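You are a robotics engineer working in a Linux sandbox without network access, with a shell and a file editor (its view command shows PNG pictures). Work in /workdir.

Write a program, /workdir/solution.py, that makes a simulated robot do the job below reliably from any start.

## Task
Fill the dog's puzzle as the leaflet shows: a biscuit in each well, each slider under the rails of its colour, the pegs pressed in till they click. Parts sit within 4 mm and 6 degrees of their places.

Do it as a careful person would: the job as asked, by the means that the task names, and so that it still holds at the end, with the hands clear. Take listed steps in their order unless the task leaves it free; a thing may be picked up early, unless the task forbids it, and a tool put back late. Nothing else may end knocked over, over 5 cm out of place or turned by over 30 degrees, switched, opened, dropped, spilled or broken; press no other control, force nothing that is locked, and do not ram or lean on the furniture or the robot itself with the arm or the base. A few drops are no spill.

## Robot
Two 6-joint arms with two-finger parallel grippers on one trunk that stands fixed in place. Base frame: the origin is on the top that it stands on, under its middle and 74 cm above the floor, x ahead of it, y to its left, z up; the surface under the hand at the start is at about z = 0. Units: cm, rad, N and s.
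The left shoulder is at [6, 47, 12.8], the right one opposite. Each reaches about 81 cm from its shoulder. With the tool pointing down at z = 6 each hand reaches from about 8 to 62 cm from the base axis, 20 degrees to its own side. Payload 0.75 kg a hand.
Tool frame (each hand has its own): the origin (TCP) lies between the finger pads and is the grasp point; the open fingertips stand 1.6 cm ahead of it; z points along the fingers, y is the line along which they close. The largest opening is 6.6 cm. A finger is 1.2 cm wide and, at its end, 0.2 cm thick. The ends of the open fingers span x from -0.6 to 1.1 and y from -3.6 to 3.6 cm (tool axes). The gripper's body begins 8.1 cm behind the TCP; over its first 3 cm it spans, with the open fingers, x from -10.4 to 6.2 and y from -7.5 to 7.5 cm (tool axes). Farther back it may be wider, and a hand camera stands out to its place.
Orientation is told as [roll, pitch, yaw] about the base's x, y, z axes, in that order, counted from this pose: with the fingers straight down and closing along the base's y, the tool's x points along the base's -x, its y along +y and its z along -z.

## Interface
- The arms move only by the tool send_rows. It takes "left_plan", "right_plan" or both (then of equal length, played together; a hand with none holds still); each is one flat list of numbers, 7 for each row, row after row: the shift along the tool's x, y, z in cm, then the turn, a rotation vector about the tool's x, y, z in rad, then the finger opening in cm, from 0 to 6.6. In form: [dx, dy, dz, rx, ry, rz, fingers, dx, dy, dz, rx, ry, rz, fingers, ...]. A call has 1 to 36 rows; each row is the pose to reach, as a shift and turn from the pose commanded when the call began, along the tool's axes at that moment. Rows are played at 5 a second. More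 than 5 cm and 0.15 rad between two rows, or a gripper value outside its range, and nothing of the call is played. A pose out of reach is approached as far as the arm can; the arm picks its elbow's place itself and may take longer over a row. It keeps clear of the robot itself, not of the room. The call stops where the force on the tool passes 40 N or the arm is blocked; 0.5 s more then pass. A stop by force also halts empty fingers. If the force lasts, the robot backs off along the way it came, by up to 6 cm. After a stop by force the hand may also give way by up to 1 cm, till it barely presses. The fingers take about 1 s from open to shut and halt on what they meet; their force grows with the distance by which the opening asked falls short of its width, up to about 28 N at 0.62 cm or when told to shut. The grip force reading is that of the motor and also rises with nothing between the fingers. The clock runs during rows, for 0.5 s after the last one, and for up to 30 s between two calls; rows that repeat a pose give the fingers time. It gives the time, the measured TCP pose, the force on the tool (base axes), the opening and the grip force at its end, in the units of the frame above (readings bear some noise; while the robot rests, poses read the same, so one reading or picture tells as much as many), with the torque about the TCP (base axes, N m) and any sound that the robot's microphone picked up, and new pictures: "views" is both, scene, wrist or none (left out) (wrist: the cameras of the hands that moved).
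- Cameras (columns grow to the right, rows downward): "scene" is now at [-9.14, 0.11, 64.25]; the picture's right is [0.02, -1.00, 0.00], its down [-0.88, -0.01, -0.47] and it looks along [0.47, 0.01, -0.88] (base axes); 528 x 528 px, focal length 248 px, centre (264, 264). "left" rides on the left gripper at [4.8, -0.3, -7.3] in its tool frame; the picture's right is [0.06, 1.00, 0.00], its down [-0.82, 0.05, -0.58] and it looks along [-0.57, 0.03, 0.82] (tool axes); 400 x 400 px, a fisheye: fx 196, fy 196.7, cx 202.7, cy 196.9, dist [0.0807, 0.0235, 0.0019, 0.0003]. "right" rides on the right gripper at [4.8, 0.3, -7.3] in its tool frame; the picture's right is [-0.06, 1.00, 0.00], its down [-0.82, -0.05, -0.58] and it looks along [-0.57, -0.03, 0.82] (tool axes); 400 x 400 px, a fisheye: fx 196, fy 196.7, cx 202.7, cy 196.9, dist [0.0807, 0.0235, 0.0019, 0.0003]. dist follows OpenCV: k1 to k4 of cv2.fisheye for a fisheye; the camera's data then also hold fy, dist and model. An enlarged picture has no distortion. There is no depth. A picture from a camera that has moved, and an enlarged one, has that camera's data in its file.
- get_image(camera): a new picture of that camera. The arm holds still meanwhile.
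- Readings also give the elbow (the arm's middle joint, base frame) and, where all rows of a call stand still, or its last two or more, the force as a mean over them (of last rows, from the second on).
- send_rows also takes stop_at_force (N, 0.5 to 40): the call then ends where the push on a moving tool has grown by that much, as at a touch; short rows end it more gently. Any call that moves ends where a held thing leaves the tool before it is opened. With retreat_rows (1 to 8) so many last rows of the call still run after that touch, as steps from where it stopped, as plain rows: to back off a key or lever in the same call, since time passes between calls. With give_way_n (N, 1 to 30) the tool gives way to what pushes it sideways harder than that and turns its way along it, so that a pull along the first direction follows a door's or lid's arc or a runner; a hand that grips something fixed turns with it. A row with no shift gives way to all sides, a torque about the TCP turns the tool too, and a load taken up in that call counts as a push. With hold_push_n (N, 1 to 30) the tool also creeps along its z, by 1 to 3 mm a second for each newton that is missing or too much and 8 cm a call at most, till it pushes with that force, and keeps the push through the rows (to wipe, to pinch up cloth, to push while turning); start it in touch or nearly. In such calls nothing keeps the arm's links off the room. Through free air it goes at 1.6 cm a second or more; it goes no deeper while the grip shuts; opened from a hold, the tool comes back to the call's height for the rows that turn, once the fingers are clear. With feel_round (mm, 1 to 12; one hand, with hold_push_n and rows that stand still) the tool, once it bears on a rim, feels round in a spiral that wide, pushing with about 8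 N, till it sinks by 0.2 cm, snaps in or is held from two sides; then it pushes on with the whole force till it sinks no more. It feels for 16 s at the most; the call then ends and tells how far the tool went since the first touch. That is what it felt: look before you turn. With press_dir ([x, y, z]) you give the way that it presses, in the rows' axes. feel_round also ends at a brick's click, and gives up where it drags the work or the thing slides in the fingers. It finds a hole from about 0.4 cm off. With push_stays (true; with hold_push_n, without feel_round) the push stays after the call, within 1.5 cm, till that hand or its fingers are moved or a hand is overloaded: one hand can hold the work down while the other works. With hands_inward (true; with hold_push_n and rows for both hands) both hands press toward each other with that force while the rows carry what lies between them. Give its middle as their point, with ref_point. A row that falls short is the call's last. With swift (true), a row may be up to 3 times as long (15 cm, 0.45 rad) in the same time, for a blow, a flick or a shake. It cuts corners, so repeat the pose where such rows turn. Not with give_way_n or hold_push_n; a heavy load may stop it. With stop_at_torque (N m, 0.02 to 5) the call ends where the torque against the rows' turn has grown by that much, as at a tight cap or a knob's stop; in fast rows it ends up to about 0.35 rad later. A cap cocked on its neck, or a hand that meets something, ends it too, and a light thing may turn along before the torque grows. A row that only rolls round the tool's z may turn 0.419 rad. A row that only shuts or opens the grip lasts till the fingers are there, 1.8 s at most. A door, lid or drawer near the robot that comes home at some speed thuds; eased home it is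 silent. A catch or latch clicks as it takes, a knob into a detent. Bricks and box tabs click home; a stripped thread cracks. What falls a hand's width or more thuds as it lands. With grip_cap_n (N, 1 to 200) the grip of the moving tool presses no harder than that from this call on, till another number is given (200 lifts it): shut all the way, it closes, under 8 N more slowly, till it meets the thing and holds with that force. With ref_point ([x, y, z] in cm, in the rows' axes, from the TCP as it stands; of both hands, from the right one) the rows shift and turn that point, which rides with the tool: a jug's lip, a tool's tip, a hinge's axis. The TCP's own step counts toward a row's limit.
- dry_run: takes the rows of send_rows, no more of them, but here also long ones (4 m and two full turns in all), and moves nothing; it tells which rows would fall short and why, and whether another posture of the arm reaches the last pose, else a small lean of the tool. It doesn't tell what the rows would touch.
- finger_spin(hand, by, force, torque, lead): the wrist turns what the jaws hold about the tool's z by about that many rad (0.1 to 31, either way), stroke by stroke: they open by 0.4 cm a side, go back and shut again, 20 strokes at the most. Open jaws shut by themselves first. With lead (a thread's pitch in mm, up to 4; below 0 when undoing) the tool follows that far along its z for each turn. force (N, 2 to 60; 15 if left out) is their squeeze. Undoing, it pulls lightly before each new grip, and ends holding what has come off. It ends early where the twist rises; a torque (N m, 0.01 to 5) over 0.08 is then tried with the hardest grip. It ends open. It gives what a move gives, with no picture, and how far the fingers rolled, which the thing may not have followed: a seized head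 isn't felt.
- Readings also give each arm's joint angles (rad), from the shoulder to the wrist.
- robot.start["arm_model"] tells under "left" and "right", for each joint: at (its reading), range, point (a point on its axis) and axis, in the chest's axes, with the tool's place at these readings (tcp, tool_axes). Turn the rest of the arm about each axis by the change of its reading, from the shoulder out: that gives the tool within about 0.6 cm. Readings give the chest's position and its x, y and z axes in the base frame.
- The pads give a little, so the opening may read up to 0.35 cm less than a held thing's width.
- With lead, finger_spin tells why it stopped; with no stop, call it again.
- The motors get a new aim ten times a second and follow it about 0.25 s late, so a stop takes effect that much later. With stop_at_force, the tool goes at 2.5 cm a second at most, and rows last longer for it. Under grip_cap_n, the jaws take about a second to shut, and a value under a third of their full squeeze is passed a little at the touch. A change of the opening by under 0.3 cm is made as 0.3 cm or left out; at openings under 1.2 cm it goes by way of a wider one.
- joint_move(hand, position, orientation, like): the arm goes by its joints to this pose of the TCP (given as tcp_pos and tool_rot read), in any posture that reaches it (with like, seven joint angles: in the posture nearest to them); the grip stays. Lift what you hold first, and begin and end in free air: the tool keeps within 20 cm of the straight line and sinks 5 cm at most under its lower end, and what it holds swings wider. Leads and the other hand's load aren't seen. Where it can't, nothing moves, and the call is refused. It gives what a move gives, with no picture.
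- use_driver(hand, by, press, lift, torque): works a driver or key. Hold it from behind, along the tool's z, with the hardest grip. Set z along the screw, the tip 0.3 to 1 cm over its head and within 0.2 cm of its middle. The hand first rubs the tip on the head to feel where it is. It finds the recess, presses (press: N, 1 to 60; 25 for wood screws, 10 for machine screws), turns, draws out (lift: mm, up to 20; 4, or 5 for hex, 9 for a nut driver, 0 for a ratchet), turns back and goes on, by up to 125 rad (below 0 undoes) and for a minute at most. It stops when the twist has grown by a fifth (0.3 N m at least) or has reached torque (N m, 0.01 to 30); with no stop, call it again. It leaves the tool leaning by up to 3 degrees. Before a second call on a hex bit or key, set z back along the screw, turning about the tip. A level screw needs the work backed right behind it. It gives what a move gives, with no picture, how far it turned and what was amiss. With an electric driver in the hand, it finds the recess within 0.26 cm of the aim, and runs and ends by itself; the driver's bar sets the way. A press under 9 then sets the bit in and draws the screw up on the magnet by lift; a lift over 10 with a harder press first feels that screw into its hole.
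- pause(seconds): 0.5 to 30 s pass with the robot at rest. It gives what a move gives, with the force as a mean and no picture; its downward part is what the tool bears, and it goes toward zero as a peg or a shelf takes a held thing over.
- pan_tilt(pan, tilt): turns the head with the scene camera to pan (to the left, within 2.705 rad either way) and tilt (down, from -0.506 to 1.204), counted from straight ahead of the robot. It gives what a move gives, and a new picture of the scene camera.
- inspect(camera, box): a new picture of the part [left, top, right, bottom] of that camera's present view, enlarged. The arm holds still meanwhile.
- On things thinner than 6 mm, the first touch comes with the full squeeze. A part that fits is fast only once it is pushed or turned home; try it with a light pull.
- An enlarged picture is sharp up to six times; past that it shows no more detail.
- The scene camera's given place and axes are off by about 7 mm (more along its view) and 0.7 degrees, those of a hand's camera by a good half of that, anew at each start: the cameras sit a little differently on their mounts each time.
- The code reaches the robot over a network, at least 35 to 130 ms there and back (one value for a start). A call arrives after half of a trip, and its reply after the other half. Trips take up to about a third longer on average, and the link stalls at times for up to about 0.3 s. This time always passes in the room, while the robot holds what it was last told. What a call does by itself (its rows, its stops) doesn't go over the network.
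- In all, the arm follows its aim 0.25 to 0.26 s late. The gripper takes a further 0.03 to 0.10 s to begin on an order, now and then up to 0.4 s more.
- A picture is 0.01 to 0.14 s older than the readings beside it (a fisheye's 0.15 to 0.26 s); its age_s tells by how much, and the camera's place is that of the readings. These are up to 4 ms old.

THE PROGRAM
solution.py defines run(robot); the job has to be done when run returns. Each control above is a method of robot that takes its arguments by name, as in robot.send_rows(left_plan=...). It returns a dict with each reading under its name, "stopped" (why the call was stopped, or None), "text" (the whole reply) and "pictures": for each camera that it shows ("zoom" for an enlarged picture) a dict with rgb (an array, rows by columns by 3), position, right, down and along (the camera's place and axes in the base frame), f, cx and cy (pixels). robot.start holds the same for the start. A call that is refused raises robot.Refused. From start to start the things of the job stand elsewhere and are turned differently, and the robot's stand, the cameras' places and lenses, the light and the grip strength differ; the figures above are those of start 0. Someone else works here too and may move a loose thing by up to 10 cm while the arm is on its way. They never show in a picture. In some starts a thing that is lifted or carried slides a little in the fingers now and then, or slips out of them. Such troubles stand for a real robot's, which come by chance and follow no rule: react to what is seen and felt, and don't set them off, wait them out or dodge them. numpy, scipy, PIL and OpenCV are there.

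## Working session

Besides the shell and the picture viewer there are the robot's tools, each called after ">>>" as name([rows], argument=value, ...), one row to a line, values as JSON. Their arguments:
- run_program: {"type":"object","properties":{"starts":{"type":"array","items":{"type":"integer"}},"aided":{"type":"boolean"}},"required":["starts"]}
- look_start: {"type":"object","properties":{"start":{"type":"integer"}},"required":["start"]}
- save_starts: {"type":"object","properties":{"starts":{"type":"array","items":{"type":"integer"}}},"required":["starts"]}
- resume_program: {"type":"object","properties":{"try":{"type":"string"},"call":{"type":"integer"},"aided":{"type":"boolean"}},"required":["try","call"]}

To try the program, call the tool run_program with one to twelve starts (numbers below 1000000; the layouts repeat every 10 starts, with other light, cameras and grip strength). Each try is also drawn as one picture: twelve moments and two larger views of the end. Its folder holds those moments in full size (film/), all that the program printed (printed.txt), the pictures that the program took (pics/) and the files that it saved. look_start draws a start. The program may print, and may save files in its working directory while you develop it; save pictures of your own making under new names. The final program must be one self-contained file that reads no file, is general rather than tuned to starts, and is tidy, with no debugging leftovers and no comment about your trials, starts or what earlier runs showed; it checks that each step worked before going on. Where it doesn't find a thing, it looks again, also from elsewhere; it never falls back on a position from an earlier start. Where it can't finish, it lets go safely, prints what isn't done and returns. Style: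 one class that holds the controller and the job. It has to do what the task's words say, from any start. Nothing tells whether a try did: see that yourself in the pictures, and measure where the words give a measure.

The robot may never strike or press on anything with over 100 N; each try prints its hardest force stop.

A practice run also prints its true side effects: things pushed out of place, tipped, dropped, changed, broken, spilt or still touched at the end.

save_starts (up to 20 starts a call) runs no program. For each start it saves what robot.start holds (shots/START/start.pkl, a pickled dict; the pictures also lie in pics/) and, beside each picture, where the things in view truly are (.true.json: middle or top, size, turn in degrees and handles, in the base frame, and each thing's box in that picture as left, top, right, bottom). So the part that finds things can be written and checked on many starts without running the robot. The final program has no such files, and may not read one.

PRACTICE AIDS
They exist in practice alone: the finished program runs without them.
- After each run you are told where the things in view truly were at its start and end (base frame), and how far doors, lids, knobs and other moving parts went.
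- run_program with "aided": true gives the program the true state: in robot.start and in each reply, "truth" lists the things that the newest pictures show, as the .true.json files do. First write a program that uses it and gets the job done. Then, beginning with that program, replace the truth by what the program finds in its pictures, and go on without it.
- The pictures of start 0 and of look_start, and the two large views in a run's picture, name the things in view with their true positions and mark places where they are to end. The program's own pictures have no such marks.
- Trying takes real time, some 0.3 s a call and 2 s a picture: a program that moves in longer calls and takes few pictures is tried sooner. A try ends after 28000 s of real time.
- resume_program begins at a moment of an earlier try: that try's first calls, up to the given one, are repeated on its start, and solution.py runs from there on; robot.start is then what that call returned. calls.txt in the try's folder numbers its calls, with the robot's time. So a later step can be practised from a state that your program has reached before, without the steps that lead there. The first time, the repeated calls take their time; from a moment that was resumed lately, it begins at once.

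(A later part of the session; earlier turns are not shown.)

```bash
cd /workdir; cat dev/p5_job.py | sed -n 1,420p
```

```text
# ---------------------------------------------------------------- the controller and the job

STIFFNESS = np.array([200.0, 340.0, 280.0, 30.0, 105.0, 25.0])  # N m per rad
FRICTION_LAGS = np.array([[-3, -33, -11, -3, -4, -4], [3, -4, 0, 3, 3, 4]]) / 1000  # turning back, turning on
FINGERTIPS = (0.35, 0, 1.6)
CLEAR_HEIGHT = 7.2
ELBOW_RADIUS = 4.7
NEAREST_WALL = 54.5  # the left arm's foot reaches this far
ROUNDS = 25
TILTS = np.radians([0, 5, 10, 15, 20, 25, 30, 35, -10, -20, -30])
GRIPS = {  # the height on the part, its place between the fingers, its width, the fingers' play, their force
    "biscuit": dict(height=0.92, pad=(0.32, 0, 1.3), width=1.16, plays=(1.0, 0.45), force=6, firm=True),
    "slider": dict(height=1.9, pad=(0.3, 0, 0.9), width=2.2, plays=(2.0, 1.0), force=200, firm=True),
    "peg": dict(height=4.3, pad=(0.3, 0, 1.0), width=2.7, plays=(1.9, 1.0), force=200, firm=True),
}


class PuzzleFiller:
    """Finds the puzzle and its parts, and puts them together with both arms.

    A step that goes wrong raises an error; the job then frees the hands, looks anew and tries again.
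    """

    def __init__(self, robot):
        self.robot = robot
        self.arms = [
            SimpleNamespace(side=side, sign=sign, chain=chain_of(robot.start, side), opening=6.6, squeeze=200, load=None,
                            lags=FRICTION_LAGS.copy(), flaws=np.zeros(16), doubt=np.eye(16), rest=np.zeros(6),
                            seen_at=np.zeros(3), mount=None, gains=None, calibrated=False)
            for side, sign in (("left", 1), ("right", -1))]
        self.scene = robot.start["pictures"]["scene"]
        self.scene_camera = camera_pose(self.scene)
        self.board = self.view = None
        self.wall, self.stops = NEAREST_WALL, 0
        self.bays = [SimpleNamespace(x=side * CHANNEL_X, end=end, paint=None, presses=0, clicked=False) for side, end in BAYS]
        self.parts, self.trays, self.sockets, self.leaflets = [], [], [], []
        self.misses, self.grasps, self.sounds = [], [], []
        self.note(robot.start)
        for arm in self.arms:
            arm.aim = arm.read

    # ------------------------------------------------------------ moving

    def note(self, reply):
        """Takes over the readings of a reply."""
        self.reply = reply
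        self.sounds.append(reply.get("heard") or "")
        for arm in self.arms:
            arm.read = shift(*reply[arm.side + "_tcp_pos"])
            arm.read[:3, :3] = Rotation.from_euler("xyz", reply[arm.side + "_tool_rot"]).as_matrix() @ FINGERS_DOWN[:3, :3]
            arm.joints = reply[arm.side + "_joint angles"]
            angles = np.array(arm.joints)[JOINTS]
            exact = inverse(arm.chain, arm.read, angles)
            arm.angles = angles if exact is None else exact
            arm.width = reply[arm.side + "_opening"]

    def error(self, arm, angles):
        """How far the tool truly lies from its reading at these angles, as the hand's camera has shown."""
        away = norm(forward(arm.chain, angles)[0][:3, 3] - arm.seen_at)
        return error_terms(arm.chain, angles) @ arm.flaws + arm.rest * np.exp(-(away / 15) ** 2)

    def learn_error(self, arm, tool):
        """Updates the arm's flaws from a true pose of the tool (a Kalman step)."""
        terms, seen = error_terms(arm.chain, arm.angles), gap(tool, arm.read)
        noise = np.diag([0.12] * 3 + [0.008] * 3) ** 2
        gain = arm.doubt @ terms.T @ inv(terms @ arm.doubt @ terms.T + noise)
        arm.flaws = arm.flaws + gain @ (seen - terms @ arm.flaws)
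        arm.doubt = arm.doubt - gain @ terms @ arm.doubt + 0.0004 * np.eye(len(arm.flaws))
        arm.rest, arm.seen_at = seen - terms @ arm.flaws, arm.read[:3, 3]

    def tool(self, arm):
        return nudged(arm.read, self.error(arm, arm.angles))

    def angles_for(self, arm, pose, near=None):
        """The joint readings at which the tool truly has this pose, if it is in reach and clear of the wall."""
        angles = np.array([-arm.sign * self.outward(arm, pose[:3, 3]), 0.2, 1.7, 0, 1.2, 0]) if near is None else near
        for _ in range(2):
            angles = inverse(arm.chain, nudged(pose, -self.error(arm, angles)), angles)
            if angles is None:
                break
        else:
            inside = (angles > arm.chain.limits[:, 0] + 0.05) & (angles < arm.chain.limits[:, 1] - 0.05)
            if inside.all() and angles[2] > 0.35 and elbow_at(arm.chain, angles)[1] + ELBOW_RADIUS < self.wall:
                return angles
        raise ValueError(f"the {arm.side} arm can't reach {pose[:3, 3].round(1)}")

    def at_ease(self, arm, pose):
        """Whether the arm takes a pose with a well bent elbow, and well off the wall, the leaflet and its joints' ends."""
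        try:
            angles = self.angles_for(arm, pose)
        except ValueError:
            return False
        spare = np.abs(arm.chain.limits - angles[:, None]).min()
        leftmost = max(elbow_at(arm.chain, angles)[1] + ELBOW_RADIUS, apply(pose, HAND_BODY.corners)[:, 1].max())
        clear = all(room_between(thing([HAND_BODY], pose), leaflet) > 1.2 for leaflet in self.leaflets)
        return angles[2] > 0.85 and spare > 0.15 and leftmost < self.wall - 1 and clear

    def clears_body(self, arm, pose):
        """Whether the hand keeps clear of the robot itself in this pose, even if it strays toward the shoulder."""
        aim = shift(*0.5 * unit(arm.chain.points[0, :2] - pose[:2, 3])) @ nudged(pose, -self.error(arm, arm.angles))
        return "robot's body" not in self.robot.dry_run(**self.rows(arm, [shift(z=6) @ aim, aim]))["text"]

    def rows(self, arm, poses):
        return {arm.side + "_plan": np.ravel([[*gap(inv(arm.aim) @ pose, np.eye(4)), arm.opening] for pose in poses]).tolist()}

    def command(self, arm, angles):
        """Commands a posture outright, so that the pose from which rows count is known exactly."""
        arm.aim = forward(arm.chain, angles)[0]
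        turns = Rotation.from_matrix((arm.aim @ FINGERS_DOWN)[:3, :3]).as_euler("xyz")
        self.note(self.robot.joint_move(hand=arm.side, position=arm.aim[:3, 3].tolist(), orientation=turns.tolist(),
                                        like=np.insert(angles, 2, 0).tolist()))

    def send(self, arm, poses, **options):
        """Plays one call's commanded poses. Notices if the load is gone, and returns what cut the call short."""
        self.note(self.robot.send_rows(**self.rows(arm, poses), grip_cap_n=arm.squeeze, **options))
        hitch = self.reply["stopped"] or next((text for key, text in self.reply.items() if "out of reach" in key), None)
        arm.aim = poses[-1]
        if hitch or options:
            self.command(arm, arm.angles + arm.lags.mean(0) * lag_scale(arm.chain, arm.angles))
        if arm.load and arm.width < 0.5 * min(arm.load.grip.width, 2):
            part, arm.load = arm.load, None
            self.parts = [other for other in self.parts if other is not part]
            raise RuntimeError(f"the {part.kind} slipped out of the fingers")
        return hitch

    def play(self, arm, aims, hold=1):
        """Sends the arm through these commanded poses."""
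        path = []
        for start, end in zip([arm.aim, *aims], aims):
            path += between(start, end, 4.0, 0.14)
        path += [path[-1]] * hold
        for first in range(0, len(path), 36):
            hitch = self.send(arm, path[first:first + 36])
            if hitch:
                self.stops += "force" in hitch or "blocked" in hitch
                raise RuntimeError(f"the {arm.side} arm was held up: {hitch}")

    def lag(self, arm):
        aimed = inverse(arm.chain, arm.aim, arm.angles)
        return np.zeros(6) if aimed is None else (aimed - arm.angles) / lag_scale(arm.chain, arm.angles)

    def drive(self, arm, path, touching=False):
        """Follows a path of joint angles, leading each joint by what its friction takes in that direction."""
        aims, angles, lag, way = [], arm.angles, np.clip(self.lag(arm), *arm.lags), np.zeros(6)
        for ahead in path:
            way = np.where(np.abs(ahead - angles) > 0.0007, np.sign(ahead - angles), way)
            lag = np.where(way == 0, lag, np.where(way > 0, arm.lags[1], arm.lags[0]))
            aims.append(forward(arm.chain, ahead + lag * lag_scale(arm.chain, ahead))[0])
            angles = ahead
        self.play(arm, aims)
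        if not touching and self.reply[arm.side + "_wrist_force"][2] < 9:
            lag = self.lag(arm)
            for row, moved in enumerate((way < 0, way > 0)):
                arm.lags[row, moved] += 0.6 * np.clip(lag - arm.lags[row], -0.02, 0.02)[moved]
            arm.lags = np.sort(np.clip(arm.lags, FRICTION_LAGS - 0.022, FRICTION_LAGS + 0.022), axis=0)

    def move(self, arm, *goals, stride=2.5, touching=False):
        """Takes the tool along straight lines through these true poses."""
        path, angles = [], arm.angles
        for start, end in zip([self.tool(arm), *goals], goals):
            for pose in between(start, end, stride, 0.12):
                angles = self.angles_for(arm, pose, angles)
                path.append(angles)
        self.drive(arm, path, touching)

    def settle(self, arm, goal, tolerance):
        """Trims the pose till the fingertips, or what they hold, are this near the goal sideways."""
        point = arm.load.pose[:3, 3] if arm.load else FINGERTIPS
        for attempt in range(7):
            tool = self.tool(arm)
            miss = gap(goal @ shift(*point), tool @ shift(*point))
            if miss[2] < -0.3 and self.reply[arm.side + "_wrist_force"][2] > 9:  # it has come to rest on something
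                self.press(arm, 0)
                return miss
            if attempt == 6 or (norm(miss[:2]) < tolerance and abs(miss[2]) < 0.2 and norm(miss[3:]) < 0.02):
                return miss
            jacobian = forward(arm.chain, arm.angles)[1]
            jacobian[:3] += np.cross(jacobian[3:].T, tool[:3, :3] @ point).T
            weights = 1 / np.array([0.02, 0.02, 0.08, 0.008, 0.008, 0.005])
            reluctance = np.diag(1 / np.array([0.006, 0.003, 0.006, 0.015, 0.015, 0.03]))
            if norm(miss[:3]) > 0.4:
                reluctance /= 10
            rows, wanted = np.r_[jacobian * weights[:, None], reluctance], np.r_[miss * weights, np.zeros(6)]
            self.drive(arm, [arm.angles + np.linalg.lstsq(rows, wanted, rcond=None)[0]])

    def press(self, arm, force):
        """Pushes straight down with about this force."""
        torques = forward(arm.chain, arm.angles)[1][2] * -force / 100
        ease = arm.lags.mean(0) * [1, 0, 1, 1, 1, 1]
        self.play(arm, between(arm.aim, forward(arm.chain, arm.angles + ease + torques / STIFFNESS)[0], 0.4, 0.1), hold=2)

    def lowest(self, arm, tool):
        """The height of the lowest point of the hand and its load, with the tool in this pose."""
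        heights = [apply(tool, FINGERTIPS)[2], foot_of([HAND_BODY], tool)]
        return min(heights + [foot_of(arm.load.shape, tool @ arm.load.pose)] if arm.load else heights)

    def raised(self, arm, tool):
        return shift(z=max(0.0, CLEAR_HEIGHT - self.lowest(arm, tool))) @ tool

    def travel(self, arm, goal):
        """Rises over everything on the table, swings across by the joints, and goes down to the goal."""
        start = self.angles_for(arm, self.raised(arm, self.tool(arm)), arm.angles)
        end = self.angles_for(arm, self.raised(arm, goal))
        swing = np.linspace(start, end, 2 + int(np.abs((end - start) * [1.6, 1.6, 1.6, 1, 1, 1]).max() / 0.1))
        poses = [nudged(forward(arm.chain, angles)[0], self.error(arm, angles)) for angles in swing]
        self.move(arm, *(self.raised(arm, pose) for pose in poses), goal, stride=3.5)

    def grip(self, arm, opening, squeeze=None):
        arm.opening, arm.squeeze = opening, squeeze or arm.squeeze
        self.play(arm, [arm.aim], hold=2)

    def outward(self, arm, place):
        """The direction from the shoulder to a place: the yaw in which the hand is at ease there."""
        return azimuth(place[:2] - arm.chain.points[0, :2])

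    def easy_tilts(self, arm, place, yaw, height=9):
        """The leans with which the hand is at ease at this height over a place, the handiest first."""
        return [tilt for tilt in TILTS if self.at_ease(arm, hand_pose((*place[:2], height), yaw, tilt))] or [0.6]

    def over(self, arm, place, height, swivel=0.0):
        """An easy pose of the tool at this height over a place."""
        yaw = self.outward(arm, place) + swivel
        return hand_pose((*place[:2], height), yaw, self.easy_tilts(arm, place, yaw, height)[0])

    def park(self, arm):
        """Takes the arm out of the scene camera's view, to a commanded pose that is known exactly."""
        home = hand_pose((30, 40 * arm.sign, 24), -0.28 * arm.sign)
        if norm(gap(arm.aim, home)) < 1e-3:
            return
        angles = inverse(arm.chain, home, self.angles_for(arm, home))
        try:
            self.travel(arm, nudged(home, self.error(arm, angles)))
        except ValueError:  # from a stretched or twisted posture: straight up, then by the joints
            rise = max(0, CLEAR_HEIGHT + 6 - self.lowest(arm, self.tool(arm)))
            self.send(arm, between(arm.aim, shift(z=rise) @ arm.aim, 2, 0.1))
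        self.command(arm, angles)

    # ------------------------------------------------------------ what is known of the table

    def on_board(self, place):
        return (np.abs(apply(inv(self.board.pose), (*place[:2], 0))[:2]) < HALF_BOARD).all()

    def level_at(self, place):
        """The height of the top at a place: the puzzle, a tray or the table."""
        if self.on_board(place):
            return CHANNEL_FLOOR
        spot = tuple(map(float, place[:2]))
        return TRAY_TOP if any(cv2.pointPolygonTest(tray, spot, False) > 0 for tray in self.trays) else 0.0

    def room_for(self, item, but):
        """How far a thing would be from all that stands on the table, but for one part."""
        others = [other for other in self.parts + self.sockets
                  if other is not but and norm(other.pose[:3, 3] - item.pose[:3, 3]) < 20]
        return min(room_between(item, other) for other in [self.bare_board(), *others])

    def bare_board(self):
        return thing([body for body in self.board.shape if body.paint != BLACK], self.board.pose)

    def seat(self, bay, y, z, sign=1):
        """The pose of a part in a bay, this far from the middle and at this height, for the hand of this sign."""
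        return self.board.pose @ flat(bay.x, bay.end * y, z, -sign * np.pi / 2)

    def misfit(self, part, bay):
        """How far a part lies from its place in a bay: along the channel, across it, upward, and in yaw."""
        pose = inv(self.seat(bay, *PLACES[part.kind])) @ part.pose
        return np.r_[pose[:3, 3], 0.0 if part.kind == "peg" else wrap(yaw_of(pose), np.pi)]

    def is_home(self, part, bay):
        misfit = self.misfit(part, bay)
        square = abs(misfit[3]) < 0.08 and part.pose[2, 2] > 0.98
        return norm(misfit[:2]) < 0.33 and misfit[2] < 0.5 and square and (bay.clicked or part.kind != "peg")

    def in_channel(self, pose, bay):
        x, y, z = (inv(self.board.pose) @ pose)[:3, 3]
        return abs(x - bay.x) < 0.4 and y * bay.end > 0 and z < CHANNEL_FLOOR + 0.4 and pose[2, 2] > 0.996

    def misses_at(self, place):
        """How often the hand went to take a part at this place in vain."""
        return sum(norm((place - miss)[:2]) < 2.5 for miss in self.misses)

    def open_bays(self, kind):
        return [bay for bay in self.bays if not any(part.bay is bay and part.kind == kind for part in self.parts)]

    def bay_for(self, part):
        """The open bay in which a part lies already, else the first one that takes it."""
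        bays = [bay for bay in self.open_bays(part.kind) if part.kind != "slider" or part.paint == bay.paint]
        return next((bay for bay in bays if norm(self.misfit(part, bay)[:2]) < 2), bays[0])

    # ------------------------------------------------------------ searching pictures

    def overview(self, ahead):
        """A band across the table, this far ahead, pieced together from three enlarged scene pictures."""
        rows, columns = self.scene["rgb"].shape[:2]
        side = columns // 3
        middle = project(self.scene, apply(inv(self.scene_camera), (ahead, 0, 0)))[1]
        top = int(np.clip(middle - side / 2, 0, rows - side))
        tiles = [self.robot.inspect(camera="scene", box=[k * side, top, (k + 1) * side, top + side])["pictures"]["zoom"]
                 for k in range(3)]
        picture = dict(tiles[0], rgb=np.hstack([tile["rgb"] for tile in tiles]))
        return develop(picture, table_gains(picture))

    def rail_paints(self, picture, pose):
        """The paint of each bay's rails, with the puzzle in this pose."""
        paints = []
        for bay in self.bays:
            rails = [[(bay.x + x, bay.end * y, RAIL_TOP) for x in (-2.5, 2.5) for y in np.linspace(1.5, 5.5, 9)]]
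            pixels = project(picture, apply(inv(self.scene_camera) @ pose, rails))
            paints.append(max(COLOURS, key=lambda paint: sample(picture["maps"][paint], pixels).sum()))
        return paints

    def find_board(self, picture):
        """Finds the puzzle and its rails' colours, if it can; its known size also corrects the camera's pose."""
        camera, like = self.scene_camera, picture["maps"][[WOOD, *COLOURS]].sum(0)
        guesses = [best_match(picture, camera, like, pixel, SLAB, yaws(turn(z=-np.pi / 2), np.pi, 60), 0)[1]
                   for pixel in peaks(like, 181, 0.2)[:2]]
        guesses = [pose @ shift(x, y) for pose in guesses for x, y in ((0, 1), (0, -1), (1, 0), (-1, 0))]
        fits = []
        for pose in guesses + ([self.board.pose] if self.board else []):
            paints = self.rail_paints(picture, pose)
            seated = [thing(part.shape, inv(camera) @ pose @ inv(self.board.pose) @ part.pose) for part in self.parts if part.bay]
            found = fit(picture, camera, [0] * 6 if self.board else [0.7, 0.7, 1, 0.012, 0.012, 0.012],
                        [thing(board_shape(paints), pose)], [(2, 2, 0, 0, 0, 0.1)], seated, (16, 10, 5, 2.5))
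            if len(set(paints)) == len(paints) and found.share[0] > 0.5:
                fits.append((found, paints))
        if fits:
            found, paints = max(fits, key=lambda pair: pair[0].share[0])
            self.scene_camera, self.board = found.camera, thing(board_shape(paints), found.poses[0])
            for bay, paint in zip(self.bays, paints):
                bay.paint = paint
        return bool(fits)

    def find_wall(self, picture):
        """How far, at the least, the table reaches to the left, where a wall runs along it."""
        xs, ys = np.meshgrid(np.arange(22, 32), np.arange(NEAREST_WALL, 70, 0.25))
        pixels = project(picture, apply(inv(self.scene_camera), np.stack([xs, ys + 1.5, 0 * xs], -1)))
        table = sample(picture["maps"][[TABLE, BAKE, WOOD]].sum(0), pixels) * in_frame(picture, pixels)
        return ys[np.argmin(table.mean(1) > 0.4), 0]

    def find_leaflets(self, picture):
        """The standing leaflet, if the long white edge of its foot shows on the table."""
        poses = np.array([flat(x, y, 0, yaw) for x in np.arange(25, 55, 0.5) for y in range(-44, 45, 2)
                          for yaw in np.radians(range(-15, 16, 2))])
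        edge = np.array([(x, y, 0, 1) for x in (-0.7, 0.7) for y in range(-20, 21, 2)])
        pixels = project(picture, (inv(self.scene_camera) @ poses @ edge.T)[:, :3].transpose(0, 2, 1))
        white = np.concatenate([sample(picture["maps"][WHITE], batch) for batch in np.array_split(pixels, 4)])
        contrast = np.diff(white.reshape(len(poses), 2, -1).mean(2))[:, 0]
        return [thing(LEAFLET, poses[contrast.argmax()])] if contrast.max() > 0.45 else []

    def likeness(self, picture, camera, paint):
        """The map of a paint, with the rails and the seated parts that look like it toned down."""
        like, alike = (biscuit_map(picture), (BAKE, YELLOW)) if paint == BAKE else (picture["maps"][paint], (paint,))
        most = np.ones_like(like)
        for item in [self.board, *(part for part in self.parts if part.bay)]:
            for body in (body for body in item.shape if body.paint in alike):
                pixels = project(picture, apply(inv(camera) @ item.pose, body.corners))
                cv2.fillConvexPoly(most, cv2.convexHull(np.int32(pixels)), 0.25)
        return np.minimum(like, cv2.erode(most, np.ones((3, 3))))

    def on_table(self, picture, camera, place):
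        """Whether a place lies within reach on the table, and not on the trunk, the leaflet or the floor."""
        if self.level_at(place) > 0:
            return True
        side = int(12 * picture["f"] / camera[2, 3])
        pixel = tuple(map(float, project(picture, apply(inv(camera), place))))
        shares = [cv2.getRectSubPix(layer, (side, side), pixel).mean() for layer in picture["maps"]]
        bare = shares[TABLE] + shares[BAKE] + shares[TRAY] + shares[WOOD]
        clear = all(room_between(thing(SOCKET, shift(*place)), leaflet) > 0.6 for leaflet in self.leaflets)
        within = -8 < place[0] < 56 and abs(place[1]) < 52 and norm(place[:2]) > 7.5
        return within and clear and bare > 0.35 and shares[WHITE] < 0.35

    def missing(self, paint):
        return (1 if paint in COLOURS else len(self.bays)) - sum(part.paint == paint for part in self.parts)

    def find_parts(self, picture, camera, paint, least=0.33):
        """Adds the likeliest parts of one paint in a picture, as many as are missing, if they stand out well enough."""
        kind, shape, like = KINDS[paint], SHAPES[paint], self.likeness(picture, camera, paint)
        width = int((2.7 if kind == "slider" else 1.65) * picture["f"] / camera[2, 3]) | 1
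        matches = []
        for pixel in peaks(like, width, 0.2)[:120]:
            if (camera[:3, :3] @ rays_of(picture, pixel))[2] > -0.45:
                continue
            place = ground_point(picture, camera, pixel, 2.0)
            if self.on_table(picture, camera, place):
                score, pose = best_match(picture, camera, like, pixel, shape, sum(ATTITUDES[kind], []), self.level_at(place))
                matches.append((score * 0.8 ** self.misses_at(place), pose))
        for score, pose in sorted(matches, key=lambda match: -match[0]):
            part = new_part(paint, pose)
            apart = all(norm((centre_of(part) - centre_of(other))[:2]) > 1.9 for other in self.parts if other.paint == paint)
            if self.missing(paint) and score > least and apart:
                part.pose = fit(picture, camera, [0] * 6, [part], [(0.4, 0.4, 0, 0, 0, 0.15)], reaches=(4, 2.5)).poses[0]
                self.parts.append(part)

    def shows(self, picture, camera, part):
        """Whether a part shows in its place: by its outline or, a biscuit deep in its well, by its colour."""
        if part.kind == "biscuit":
            spots = apply(part.pose, [[(x, y, 1.3) for x in np.linspace(-1.5, 1.5, 13)] for y in np.linspace(-0.7, 0.7, 7)])
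            part.sure = sample(biscuit_map(picture), project(picture, apply(inv(camera), spots))).mean() > 0.1
            return part.sure
        blinds = self.blinds(camera, [other for other in self.parts if other.bay and other is not part])
        found = fit(picture, camera, [0] * 6, [part], [(0.3, 0.3, 0, 0, 0, 0.03)], blinds, (6, 3, 2.5))
        return found.share[0] > 0.4 and norm(gap(found.poses[0], part.pose)) < 0.35

    def survey(self):
        """Parks the arms, finds the puzzle and the loose parts anew, and checks the seated parts."""
        for arm in self.arms:
            self.park(arm)
        for ahead in (23, 33, 13):
            picture = self.overview(ahead)
            if self.find_board(picture):
                break
        else:
            raise RuntimeError("the puzzle isn't to be seen")
        camera, self.wall, self.leaflets = self.scene_camera, self.find_wall(picture), self.find_leaflets(picture)
        trays = patches(picture["maps"][TRAY], 12000)
        self.trays = [np.float32([ground_point(picture, camera, pixel, TRAY_TOP)[:2] for pixel in tray[:, 0]]) for tray in trays]
        rule_out_table(picture, [*trays, project(picture, apply(inv(camera) @ self.board.pose, SLAB[0].corners))])
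        seated = [part for part in self.parts if part.bay]
        for part in seated:
```

```bash
cd /workdir; cat dev/p5_job.py | sed -n 420,890p
```

```text
        for part in seated:
            part.pose = self.seat(part.bay, *PLACES[part.kind])
        self.parts = [part for part in seated if part.sure or self.shows(picture, camera, part)]
        fallen = [new_part(BAKE, self.seat(bay, *PLACES["biscuit"])) for bay in self.open_bays("biscuit")]
        self.parts += [part for part in fallen if self.shows(picture, camera, part)]
        for ahead in (None, 5, 40):
            if ahead and any(map(self.missing, KINDS)):
                picture = self.overview(ahead)
            for paint in filter(self.missing, KINDS):
                self.find_parts(picture, camera, paint)
        self.sockets = self.sockets or [thing(SOCKET, part.pose) for part in self.parts if part.kind == "peg"]

    def search(self, kind):
        """Looks for a missing part with the hands' cameras, from several places over the table."""
        for arm in self.arms:
            self.ready(arm)
            for x, y in ((2, 24), (14, 12), (16, 30), (30, 30), (32, 8)):
                self.travel(arm, self.over(arm, np.array([x, y * arm.sign]), 17))
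                self.look(arm)
                for paint in (paint for paint in KINDS if KINDS[paint] == kind and self.missing(paint)):
                    self.find_parts(self.view.picture, self.view.camera, paint, least=0.42)
                if self.loose(kind):
                    return
        self.misses = []
        raise LookupError(f"no loose {kind} is to be seen")

    def loose(self, kind):
        return [part for part in self.parts if part.kind == kind and not part.bay]

    # ------------------------------------------------------------ measuring with the hands' cameras

    def photo(self, arm):
        return self.robot.get_image(camera=arm.side)["pictures"][arm.side]

    def find_mount(self, arm):
        """Measures where the camera sits on the hand, from the outline of the open fingers."""
        self.grip(arm, 6.6)
        for x, y in ((30, 40), (8, 22), (36, 14)):
            self.travel(arm, self.over(arm, np.array([x, y * arm.sign]), 20))
            picture = self.photo(arm)
            arm.gains = table_gains(picture)
            tool = inv(camera_pose(picture)) @ arm.read
            found = fit(develop(picture, arm.gains), np.eye(4), [0] * 6, [thing(finger_shape(6.6), tool)],
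                        [[0.4] * 3 + [0.007] * 3], [thing(palm_shape(6.6), tool)], (20, 12, 6, 3, 3))
            if found.share[0] > 0.6:
                return inv(found.poses[0])
        raise RuntimeError(f"the {arm.side} camera doesn't show the fingers")

    def ready(self, arm):
        """Parks the other arm, and calibrates this one if that is still to do."""
        for other in self.arms:
            if other is not arm:
                self.park(other)
        if not arm.calibrated:
            self.calibrate(arm)

    def calibrate(self, arm):
        """Learns the arm's camera and flaws from two views of the puzzle."""
        arm.mount = self.find_mount(arm)
        arm.flaws, arm.doubt, arm.rest = np.zeros(16), np.eye(16), np.zeros(6)
        views = 0
        for x, y, z, tilt in ((0, 14, 16, 0.1), (0, 6, 10, 0.3), (-3, 10, 18, 0.2), (-2, 8, 12, 0.1)):
            place = apply(self.board.pose, (x, y * arm.sign, z))
            self.travel(arm, hand_pose(place, self.heading(arm), tilt))
            views += self.look(arm)
            if views == 2:
                arm.calibrated = True
                return
        raise RuntimeError(f"the {arm.side} camera doesn't show the puzzle")

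    def look(self, arm, target=None):
        """Measures the tool's true pose from the things in view, then the poses of its load and of the target.

        Returns whether the puzzle shows where it should.
        """
        picture = develop(self.photo(arm), arm.gains)
        to_tool, camera = inv(arm.mount), self.tool(arm) @ arm.mount
        parts = [part for part in self.parts if part is not arm.load and part is not target
                 and norm(part.pose[:3, 3] - camera[:3, 3]) < 26]
        riders = [thing(finger_shape(arm.width - 0.1) + palm_shape(arm.width - 0.1), to_tool)]
        if arm.load:
            self.view = SimpleNamespace(picture=picture, camera=arm.mount, blinds=riders + self.blinds(camera, parts))
            if arm.load.grip.firm:
                self.measure_load(arm.load)
            riders.append(thing(arm.load.shape, to_tool @ arm.load.pose))
        terms = error_terms(arm.chain, arm.angles)
        slack = np.sqrt(np.diag(terms @ arm.doubt @ terms.T)) + ([0.2] * 3 + [0.008] * 3)
        if slack[3:].max() > 0.03:
            camera = aim(picture, camera, [self.board, *parts], riders, 0.15)
        screens = riders + ([thing(target.shape, inv(camera) @ target.pose)] if target else [])
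        slacks = [(0.05, 0.05, 0.02, 0, 0, 0.005)] + [(0.15, 0.15, 0.05, 0, 0, 0.02)] * len(parts)
        found = fit(picture, camera, slack, [self.board, *parts], slacks, screens, (12, 6, 3, 2.5))
        agreed = found.share @ found.expected > 0.45 * found.expected.sum() > 10
        if agreed:
            self.learn_error(arm, found.camera @ to_tool)
            for item, pose, share in zip([self.board, *parts], found.poses, found.share):
                item.pose = pose if share > 0.4 else item.pose
        camera = self.tool(arm) @ arm.mount
        self.view = SimpleNamespace(picture=picture, camera=camera, blinds=riders + self.blinds(camera, parts))
        if target:
            self.measure_target(target)
        return agreed and found.share[0] > 0.45

    def check(self, arm, part):
        """Measures a part, held or not, against the puzzle."""
        if not self.look(arm, None if part is arm.load else part) or part.share < 0.4:
            raise RuntimeError(f"the {part.kind} or the puzzle isn't where it should be")

    def blinds(self, camera, parts):
        """What may hide a part, posed in the camera's axes."""
        return [thing(item.shape, inv(camera) @ item.pose) for item in (self.bare_board(), *parts)]

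    def measure(self, part, likely, unlikely=None):
        """Fits a part to the last view, and keeps the fit if it is any good. Tells whether the unlikely case holds.

        A case is a list of guesses and their slack; the unlikely one counts only if it fits clearly better.
        """
        def best_fit(guesses, slack):
            fits = [fit(view.picture, view.camera, [0] * 6, [thing(part.shape, guess)], [slack], view.blinds, (12, 6, 3, 2.5))
                    for guess in guesses]
            for found in fits:
                if free and part.kind != "peg" and room_between(thing(part.shape, found.poses[0]), self.bare_board()) < -0.45:
                    found.share[0] = 0  # it can't lie inside the wood
            return max(fits, key=lambda found: found.expected[0] * (found.share[0] - 0.35))

        view, free = self.view, all(arm.load is not part for arm in self.arms)
        best = first = best_fit(*likely)
        if unlikely and first.share[0] < 0.85:
            best = max(first, best_fit(*unlikely), key=lambda found: found.share[0] + 0.12 * (found is first))
        part.share = best.share[0]
        if part.share > 0.35:
            part.pose = spun(part, best.poses[0], yaw_of(inv(best.poses[0]) @ part.pose))
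        return best is not first

    def measure_load(self, part):
        """Measures how a part sits in the fingers, where it may have slid and turned about the grip."""
        about_grip = np.eye(6)
        about_grip[:3, 3:] = np.cross(part.taken[:3, 2] * part.grip.height, np.eye(3)).T
        if self.measure(part, ([part.taken], about_grip * (0.3, 0.02, 0.3, 0.02, 0.03, 0.1)),
                        ([part.taken], about_grip * (0.4, 0.03, 0.4, 0.08, 0.2, 0.15))):
            part.taken = part.pose

    def measure_target(self, part):
        """Measures a part that lies free. Near its bay, the few ways in which it can lie in that are the likely ones."""
        bay = self.bay_for(part)
        along, across, above, _ = self.misfit(part, bay)
        seat, anyhow = self.seat(bay, *PLACES[part.kind]), ([part.pose], (0.6, 0.6, 0.3, 0.04, 0.04, 0.15))
        if is_toppled(part) or abs(across) > 1.5 or not -1.5 < -along * bay.end < (10 if part.kind == "slider" else 1.5):
            self.measure(part, anyhow)
        elif part.kind == "slider":
            lane = block_diag(seat[:3, :3], np.eye(3)) * (0.6, 0.06, 0, 0, 0, 0.012)
            self.measure(part, ([seat @ shift(x=along)], lane), anyhow)
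        elif part.kind == "peg":
            self.measure(part, ([seat, seat @ shift(z=1)], (0.05, 0.05, 0.6, 0.03, 0.03, 0)), anyhow)
        else:
            self.measure(part, ([seat, seat @ shift(along, across)], (0.4, 0.4, 0, 0, 0, 0.15)), anyhow)

    def locate(self, arm, part):
        """Measures from above how a loose part lies; if not as thought, every way that it can rest is tried."""
        arm.opening, place = 6.6, centre_of(part)
        again = self.misses_at(place) % 3
        self.misses.append(place)
        self.travel(arm, self.over(arm, place, 10 + 2 * again, (0, 0.5, -0.5)[again]))
        self.look(arm, part)
        if part.share < (0.6 if self.in_channel(part.pose, self.bay_for(part)) else 0.75):
            picture, camera = self.view.picture, self.view.camera
            like = self.likeness(picture, camera, part.paint)
            pixel = project(picture, apply(inv(camera), place))
            spots = sorted(peaks(like, 31, 0.2), key=lambda spot: norm(spot - pixel))[:1]
            guesses = [best_match(picture, camera, like, spot, part.shape, attitudes, level)[1]
                       for spot in [pixel.round().astype(int), *spots] if norm(spot - pixel) < 45
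                       for attitudes in ATTITUDES[part.kind] for level in (0.4, 2.0, 3.2)]
            self.measure(part, ([part.pose, *guesses], (0.6, 0.6, 0.6, 0.2, 0.2, 0.2)))
        if part.share < (0.5 if self.on_board(place) else 0.4):
            raise RuntimeError(f"the {part.kind} isn't where it was seen")

    # ------------------------------------------------------------ handling parts

    def heading(self, arm):
        """The yaw in which this hand works along the puzzle's channels."""
        return yaw_of(self.board.pose) - arm.sign * np.pi / 2

    def ways_to_take(self, arm, part, bay):
        """The hand's yaws, tilts and skews on a part, each with whether it can then go straight to its bay, and its bother."""
        if is_toppled(part) and part.kind != "biscuit":
            yaw = azimuth(part.pose[:3, 2])
            righting = [(yaw, tilt, 0, False, 2 * abs(tilt + 0.35)) for tilt in (-0.35, -0.25, -0.45)]
            carrying = product((yaw, yaw + np.pi), np.linspace(-0.6, 0.6, 7))
            return righting + [(yaw, tilt, 0, False, 3 + abs(tilt)) for yaw, tilt in carrying]
        farthest = self.seat(bay, ENTRY_Y if part.kind == "slider" else PLACES[part.kind][0], 0)[:3, 3]
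        easy = self.easy_tilts(arm, farthest, self.heading(arm))
        headings, skews = azimuth(part.pose[:3, 0]) + np.array([0, np.pi]), (0, 0.2, -0.2, 0.4, -0.4, 0.6, -0.6)
        if part.kind == "peg":
            headings, skews = self.outward(arm, part.pose[:3, 3]) + np.array([0, 0.5, -0.5, 1, -1, 1.57]), [0]
        sliding = part.kind == "slider" and self.in_channel(part.pose, bay)
        ways = []
        for yaw, tilt, skew in product(headings, {*easy, *TILTS[[0, 4, 9]]}, skews):
            direct = tilt in easy and not is_toppled(part) and (skew == 0 or part.kind == "biscuit")  # the fingers square a biscuit
            if direct or not sliding:
                ways.append((yaw, tilt, skew, direct, 2 * abs(skew) + (2 * abs(tilt - easy[0]) if direct else 2 + abs(tilt))))
        return ways

    def plan_grasp(self, arm, part, bay):
        """The handiest grip that keeps clear of the part's neighbours; its hold is the tool's pose in the part's frame."""
        grip = SimpleNamespace(**GRIPS[part.kind])
        again = self.misses_at(centre_of(part)) in (2, 4, 6)  # every other try takes it higher up
        if is_toppled(part) and part.kind == "slider":
            grip.height, grip.width = 0.3, 5.96 if abs(part.pose[2, 0]) < abs(part.pose[2, 1]) else 4.58
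        elif part.kind == "slider" and again:
            grip.height += 0.45
        point = apply(part.pose, (0, 0, grip.height))
        if self.on_board(point) and point[2] < CHANNEL_FLOOR:  # in a well, where it may lie askew on the rim
            point[2] = max(point[2], WELL_FLOOR + 1.15) + 0.6 * again
        options = []
        for (yaw, tilt, skew, direct, bother), roll in product(self.ways_to_take(arm, part, bay), (0, 0.17, -0.17, 0.35, -0.35)):
            tool = hand_pose(point, yaw + skew, tilt) @ turn(x=roll) @ shift(*-np.array(grip.pad))
            bother += 0.3 * abs(wrap(yaw - self.outward(arm, point))) + 7 * abs(roll)
            bother += 0.4 * sum(norm(gap(tool, tried) * [1, 1, 1, 7, 7, 7]) < 0.8 for tried in self.grasps)
            options.append((bother, tool, skew, direct))
        least = np.inf
        for bother, tool, skew, direct in sorted(options, key=lambda option: option[0]):
            if bother < least and self.at_ease(arm, tool) and self.at_ease(arm, shift(z=6) @ tool):
                openings = np.minimum(grip.width + np.array(grip.plays) + 3 * abs(skew), 6.6)
                rooms = np.array([self.room_for(thing(finger_shape(opening) + [HAND_BODY], tool), part) for opening in openings])
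                costs = bother + np.array([0, 0.2]) + 8 * np.maximum(0.25 - rooms, 0)
                if costs.min() < least and self.clears_body(arm, tool):
                    least, grip.opening = costs.min(), openings[costs.argmin()]
                    grip.hold, grip.direct = inv(part.pose) @ tool, direct
        if least == np.inf:
            raise RuntimeError(f"the {arm.side} arm can't take the {part.kind} as it lies")
        return grip

    def pick(self, arm, part, grip):
        """Brings the fingers round a part, correcting by the camera, and shuts them."""
        arm.opening, share = grip.opening, part.share
        self.grasps.append(part.pose @ grip.hold)
        self.travel(arm, shift(z=2) @ part.pose @ grip.hold)
        self.look(arm, part)
        grasp = part.pose @ grip.hold
        if part.share < max(0.35, 0.65 * share) or norm(gap(grasp, self.grasps[-1])[3:]) > 0.5:
            raise RuntimeError(f"the {part.kind} isn't where it was")
        self.settle(arm, shift(z=1.7) @ grasp, 0.18)
        self.move(arm, grasp, stride=0.8)
        self.settle(arm, grasp, 0.15)
        self.take(arm, part, grip)

    def take(self, arm, part, grip):
        """Shuts the fingers on a part between them, which squares and centres it."""
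        self.grip(arm, 0.0, grip.force)
        if not -0.5 < arm.width - grip.width < 0.3:
            raise RuntimeError(f"the fingers didn't get the {part.kind}")
        pose = inv(self.tool(arm)) @ part.pose
        pose = spun(part, pose, azimuth(pose[1, :2]) - np.pi / 2)
        across = pose[:3, np.abs(pose[1, :3]).argmax()]
        point = apply(pose, (0, 0, grip.height))
        squared = shift(point[0], 0, point[2]) @ turn(*np.cross(across * np.sign(across[1]), (0, 1, 0))) @ shift(*-point)
        arm.load, part.grip = part, grip
        part.pose = part.taken = squared @ pose

    def lift(self, arm):
        """Lifts the load off its support; if the puzzle comes along, it is set back and let go."""
        start, caught = self.tool(arm), self.on_board(self.load_pose(arm)[:3, 3])
        self.move(arm, shift(z=1.6) @ start, stride=0.5, touching=True)
        if caught and self.tool(arm)[2, 3] < start[2, 3] + 0.95:
            self.move(arm, start, stride=0.5, touching=True)
            self.let_go(arm)
            raise RuntimeError("a part is caught in the puzzle")

    def load_pose(self, arm):
        return self.tool(arm) @ arm.load.pose

    def holding(self, arm, bay, y, z):
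        """The tool's pose that has its load in a bay, this far from the middle and at this height."""
        return self.seat(bay, y, z, arm.sign) @ inv(arm.load.pose)

    def release(self, arm):
        part = arm.load
        part.pose, arm.load = self.load_pose(arm), None
        self.grip(arm, min(part.grip.width + part.grip.plays[1], 6.6))

    def let_go(self, arm):
        """Opens the fingers a little and draws them back."""
        self.release(arm)
        self.move(arm, self.tool(arm) @ shift(z=-4.5), stride=0.8)

    def put_down(self, arm):
        """Sets the load on a free spot of the table, upright or so nearly that it falls upright."""
        part = arm.load
        tool = self.raised(arm, self.tool(arm))
        self.travel(arm, self.over(arm, tool[:3, 3], tool[2, 3] + 3))
        self.look(arm)
        up = part.pose[:3, 2]
        lean = np.arctan2(-up[0], -up[2])
        if part.kind == "peg" and not -0.6 < lean < 1.35:  # it is laid down instead, to be taken anew
            lean -= np.copysign(PEG_LEAN, lean)
        attitude = hand_pose((0, 0, 0), -0.3 * arm.sign, np.clip(lean, -0.4, 1.2 if part.kind == "peg" else 0.85))
        if abs(up[1]) > 0.7:
            attitude = turn(y=-0.75) @ hand_pose((0, 0, 0), -arm.sign * np.pi / 2)
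        attitude = shift(z=-foot_of(part.shape, attitude @ part.pose)) @ attitude
        goals = [shift(x, y * arm.sign) @ attitude for x in (8, 4, 0) for y in (22, 17, 27) if not self.level_at((x + 5, y * arm.sign))]
        goal = max(goals, key=lambda goal: min(3.0 if self.at_ease(arm, shift(z=8) @ goal) and self.clears_body(arm, goal) else -9,
                                               self.room_for(thing(part.shape, goal @ part.pose), part),
                                               self.room_for(thing([HAND_BODY], goal), part)))
        self.travel(arm, shift(z=2) @ goal)
        self.look(arm)
        self.settle(arm, shift(z=1) @ goal, 0.5)
        self.move(arm, shift(z=-0.2) @ goal, stride=0.4, touching=True)
        self.let_go(arm)

    def line_up(self, arm, bay, y, z):
        """Carries the load to this height over its place, and corrects till the camera shows it there."""
        self.travel(arm, self.raised(arm, self.holding(arm, bay, y, z)))
        for _ in range(5):
            self.check(arm, arm.load)
            goal = self.holding(arm, bay, y, z)
            miss = gap(goal @ arm.load.pose, self.load_pose(arm))
            near = norm(miss[:2]) < 0.25 and abs(miss[2]) < 0.4 and norm(miss[3:]) < 0.06
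            if not near:
                self.move(arm, goal, stride=0.8)
            self.settle(arm, goal, 0.08 if near else 0.15)
            if near:
                return

    def insert(self, arm, bay, y, rim):
        """Lowers the load into the opening in a rim of this height, feeling round if it bears on that rim."""
        for _ in range(3):
            self.line_up(arm, bay, y, rim + 0.6)
            self.move(arm, self.holding(arm, bay, y, rim - 0.55), stride=0.3, touching=True)
            if self.load_pose(arm)[2, 3] > rim - 0.35:
                self.press(arm, 6)
            if self.load_pose(arm)[2, 3] > rim - 0.35:
                self.send(arm, [arm.aim] * 3, hold_push_n=8, feel_round=4, press_dir=(-arm.aim[2, :3]).tolist())
            if self.load_pose(arm)[2, 3] < rim - 0.35:
                return
            self.lift(arm)
        raise RuntimeError(f"the {arm.load.kind} doesn't go in")

    # ------------------------------------------------------------ the job

    def place_biscuit(self, arm, bay):
        """Lowers the biscuit into the well in even steps, each of which makes up for the last one's miss."""
        self.lift(arm)
        self.line_up(arm, bay, WELL_Y, WELL_FLOOR + 4)
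        for above in (3.1, 2.2, 1.3, 0.5):
            self.move(arm, self.holding(arm, bay, WELL_Y, WELL_FLOOR + above), stride=0.5)

    def place_slider(self, arm, bay):
        """Lays the slider into the channel, unless it lies there already, and slides it under the rails to the stop."""
        def distance():
            return bay.end * (inv(self.board.pose) @ self.load_pose(arm))[1, 3]

        part = arm.load
        if not self.in_channel(self.load_pose(arm), bay):
            self.lift(arm)
            self.insert(arm, bay, ENTRY_Y, RIDGE_TOP)
        self.press(arm, 0)
        self.release(arm)  # so that it comes to lie flat
        self.check(arm, part)
        if not self.in_channel(part.pose, bay):
            raise RuntimeError("the slider doesn't lie in its channel")
        self.take(arm, part, SimpleNamespace(**{**GRIPS["slider"], "force": 10, "firm": False}))
        steady = self.tool(arm)
        for y in (8.5, 6.0, WELL_Y - 0.4):
            start, before = arm.read[:3, 3], distance()
            if y < before - 0.5 or y < WELL_Y:
                place = self.seat(bay, y, CHANNEL_FLOOR - 0.12)[:3, 3]
                self.move(arm, shift(*(place - (steady @ part.pose)[:3, 3])) @ steady, stride=0.5, touching=True)
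                if y > WELL_Y and not (self.look(arm) and norm(arm.read[:3, 3] - start) < before - distance() + 0.5):
                    raise RuntimeError("the slider jams")

    def place_peg(self, arm, bay):
        """Sets the peg into its hole, unless it stands there already, and presses ever harder till it clicks."""
        self.sounds = []
        offset = (inv(self.seat(bay, HOLE_Y, CHANNEL_FLOOR)) @ self.load_pose(arm))[:3, 3]
        if not (norm(offset[:2]) < 0.5 and offset[2] < -0.4):
            self.lift(arm)
            self.insert(arm, bay, HOLE_Y, CHANNEL_FLOOR)
        for force in (8, 14, 19, 24, 28, 32, 35):
            self.press(arm, force)
            if bay.clicked or any("snap" in sound or "click" in sound for sound in self.sounds):
                bay.clicked = True
                break
        else:
            bay.presses += 1
            bay.clicked = bay.presses > 1  # a peg that twice stands the full force is home
        self.press(arm, 0)

    def advance(self, kind):
        """Brings the nearest loose part of this kind to its place with the arm on its side, or to where that is easier."""
        if not self.loose(kind):
            self.search(kind)
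        part = min(self.loose(kind), key=lambda part: norm(centre_of(part) - self.board.pose[:3, 3]))
        arm = self.arms[0 if centre_of(part)[1] > 0 else 1]
        self.ready(arm)
        for _ in range(3):
            self.locate(arm, part)
            bay = self.bay_for(part)
            if self.is_home(part, bay):
                part.bay, part.sure = bay, True
                return
            grip = self.plan_grasp(arm, part, bay)
            self.pick(arm, part, grip)
            self.misses.pop()
            if grip.direct:
                return self.place(arm, part, bay)
            self.lift(arm)
            self.put_down(arm)
        raise RuntimeError(f"the {kind} can't be taken the right way round")

    def place(self, arm, part, bay):
        """Puts the load into its bay, draws the hand back and checks how it sits."""
        {"biscuit": self.place_biscuit, "slider": self.place_slider, "peg": self.place_peg}[part.kind](arm, bay)
        self.let_go(arm)
        if part.kind == "biscuit":
            part.pose = self.seat(bay, *PLACES[part.kind])
        self.check(arm, part)
        if not self.is_home(part, bay):
            raise RuntimeError(f"the {part.kind} doesn't sit right")
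        for other in self.parts:  # it covers or locks what went into the bay before it
            other.sure |= other.bay is bay
        part.bay = bay

    def free_hands(self):
        """Lets go of any load: where it is if it rests there, else on a free spot of the table."""
        for arm in self.arms:
            if arm.load and self.lowest(arm, self.tool(arm)) > RIDGE_TOP:
                self.put_down(arm)
            elif arm.load:
                self.let_go(arm)
            elif arm.opening == 0:
                self.grip(arm, min(arm.width + 0.5, 6.6))

    def work(self):
        """Looks the table over, and does the first of the leaflet's steps that isn't done. Tells if there was one."""
        self.free_hands()
        self.survey()
        for kind in PLACES:
            if self.open_bays(kind):
                while self.open_bays(kind):
                    self.advance(kind)
                return True
        return False

    def run(self):
        troubles = (RuntimeError, LookupError, ValueError, cv2.error, self.robot.Refused)
        searches = 0
        for _ in range(ROUNDS):
            try:
                if not self.work():
                    print("The puzzle is filled.")
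                    return
            except troubles as trouble:
                print("Trouble:", trouble)
                searches += isinstance(trouble, LookupError)
                if searches == 3 or self.stops == 4:
                    break
        undone = [f"{len(self.open_bays(kind))} of the {kind}s" for kind in PLACES if self.open_bays(kind)]
        print("Not done:", ", ".join(undone) or "the last check")
        try:
            self.free_hands()
            for arm in self.arms:
                self.park(arm)
        except troubles as trouble:
            print("The hands aren't clear:", trouble)


def run(robot):
    PuzzleFiller(robot).run()
```

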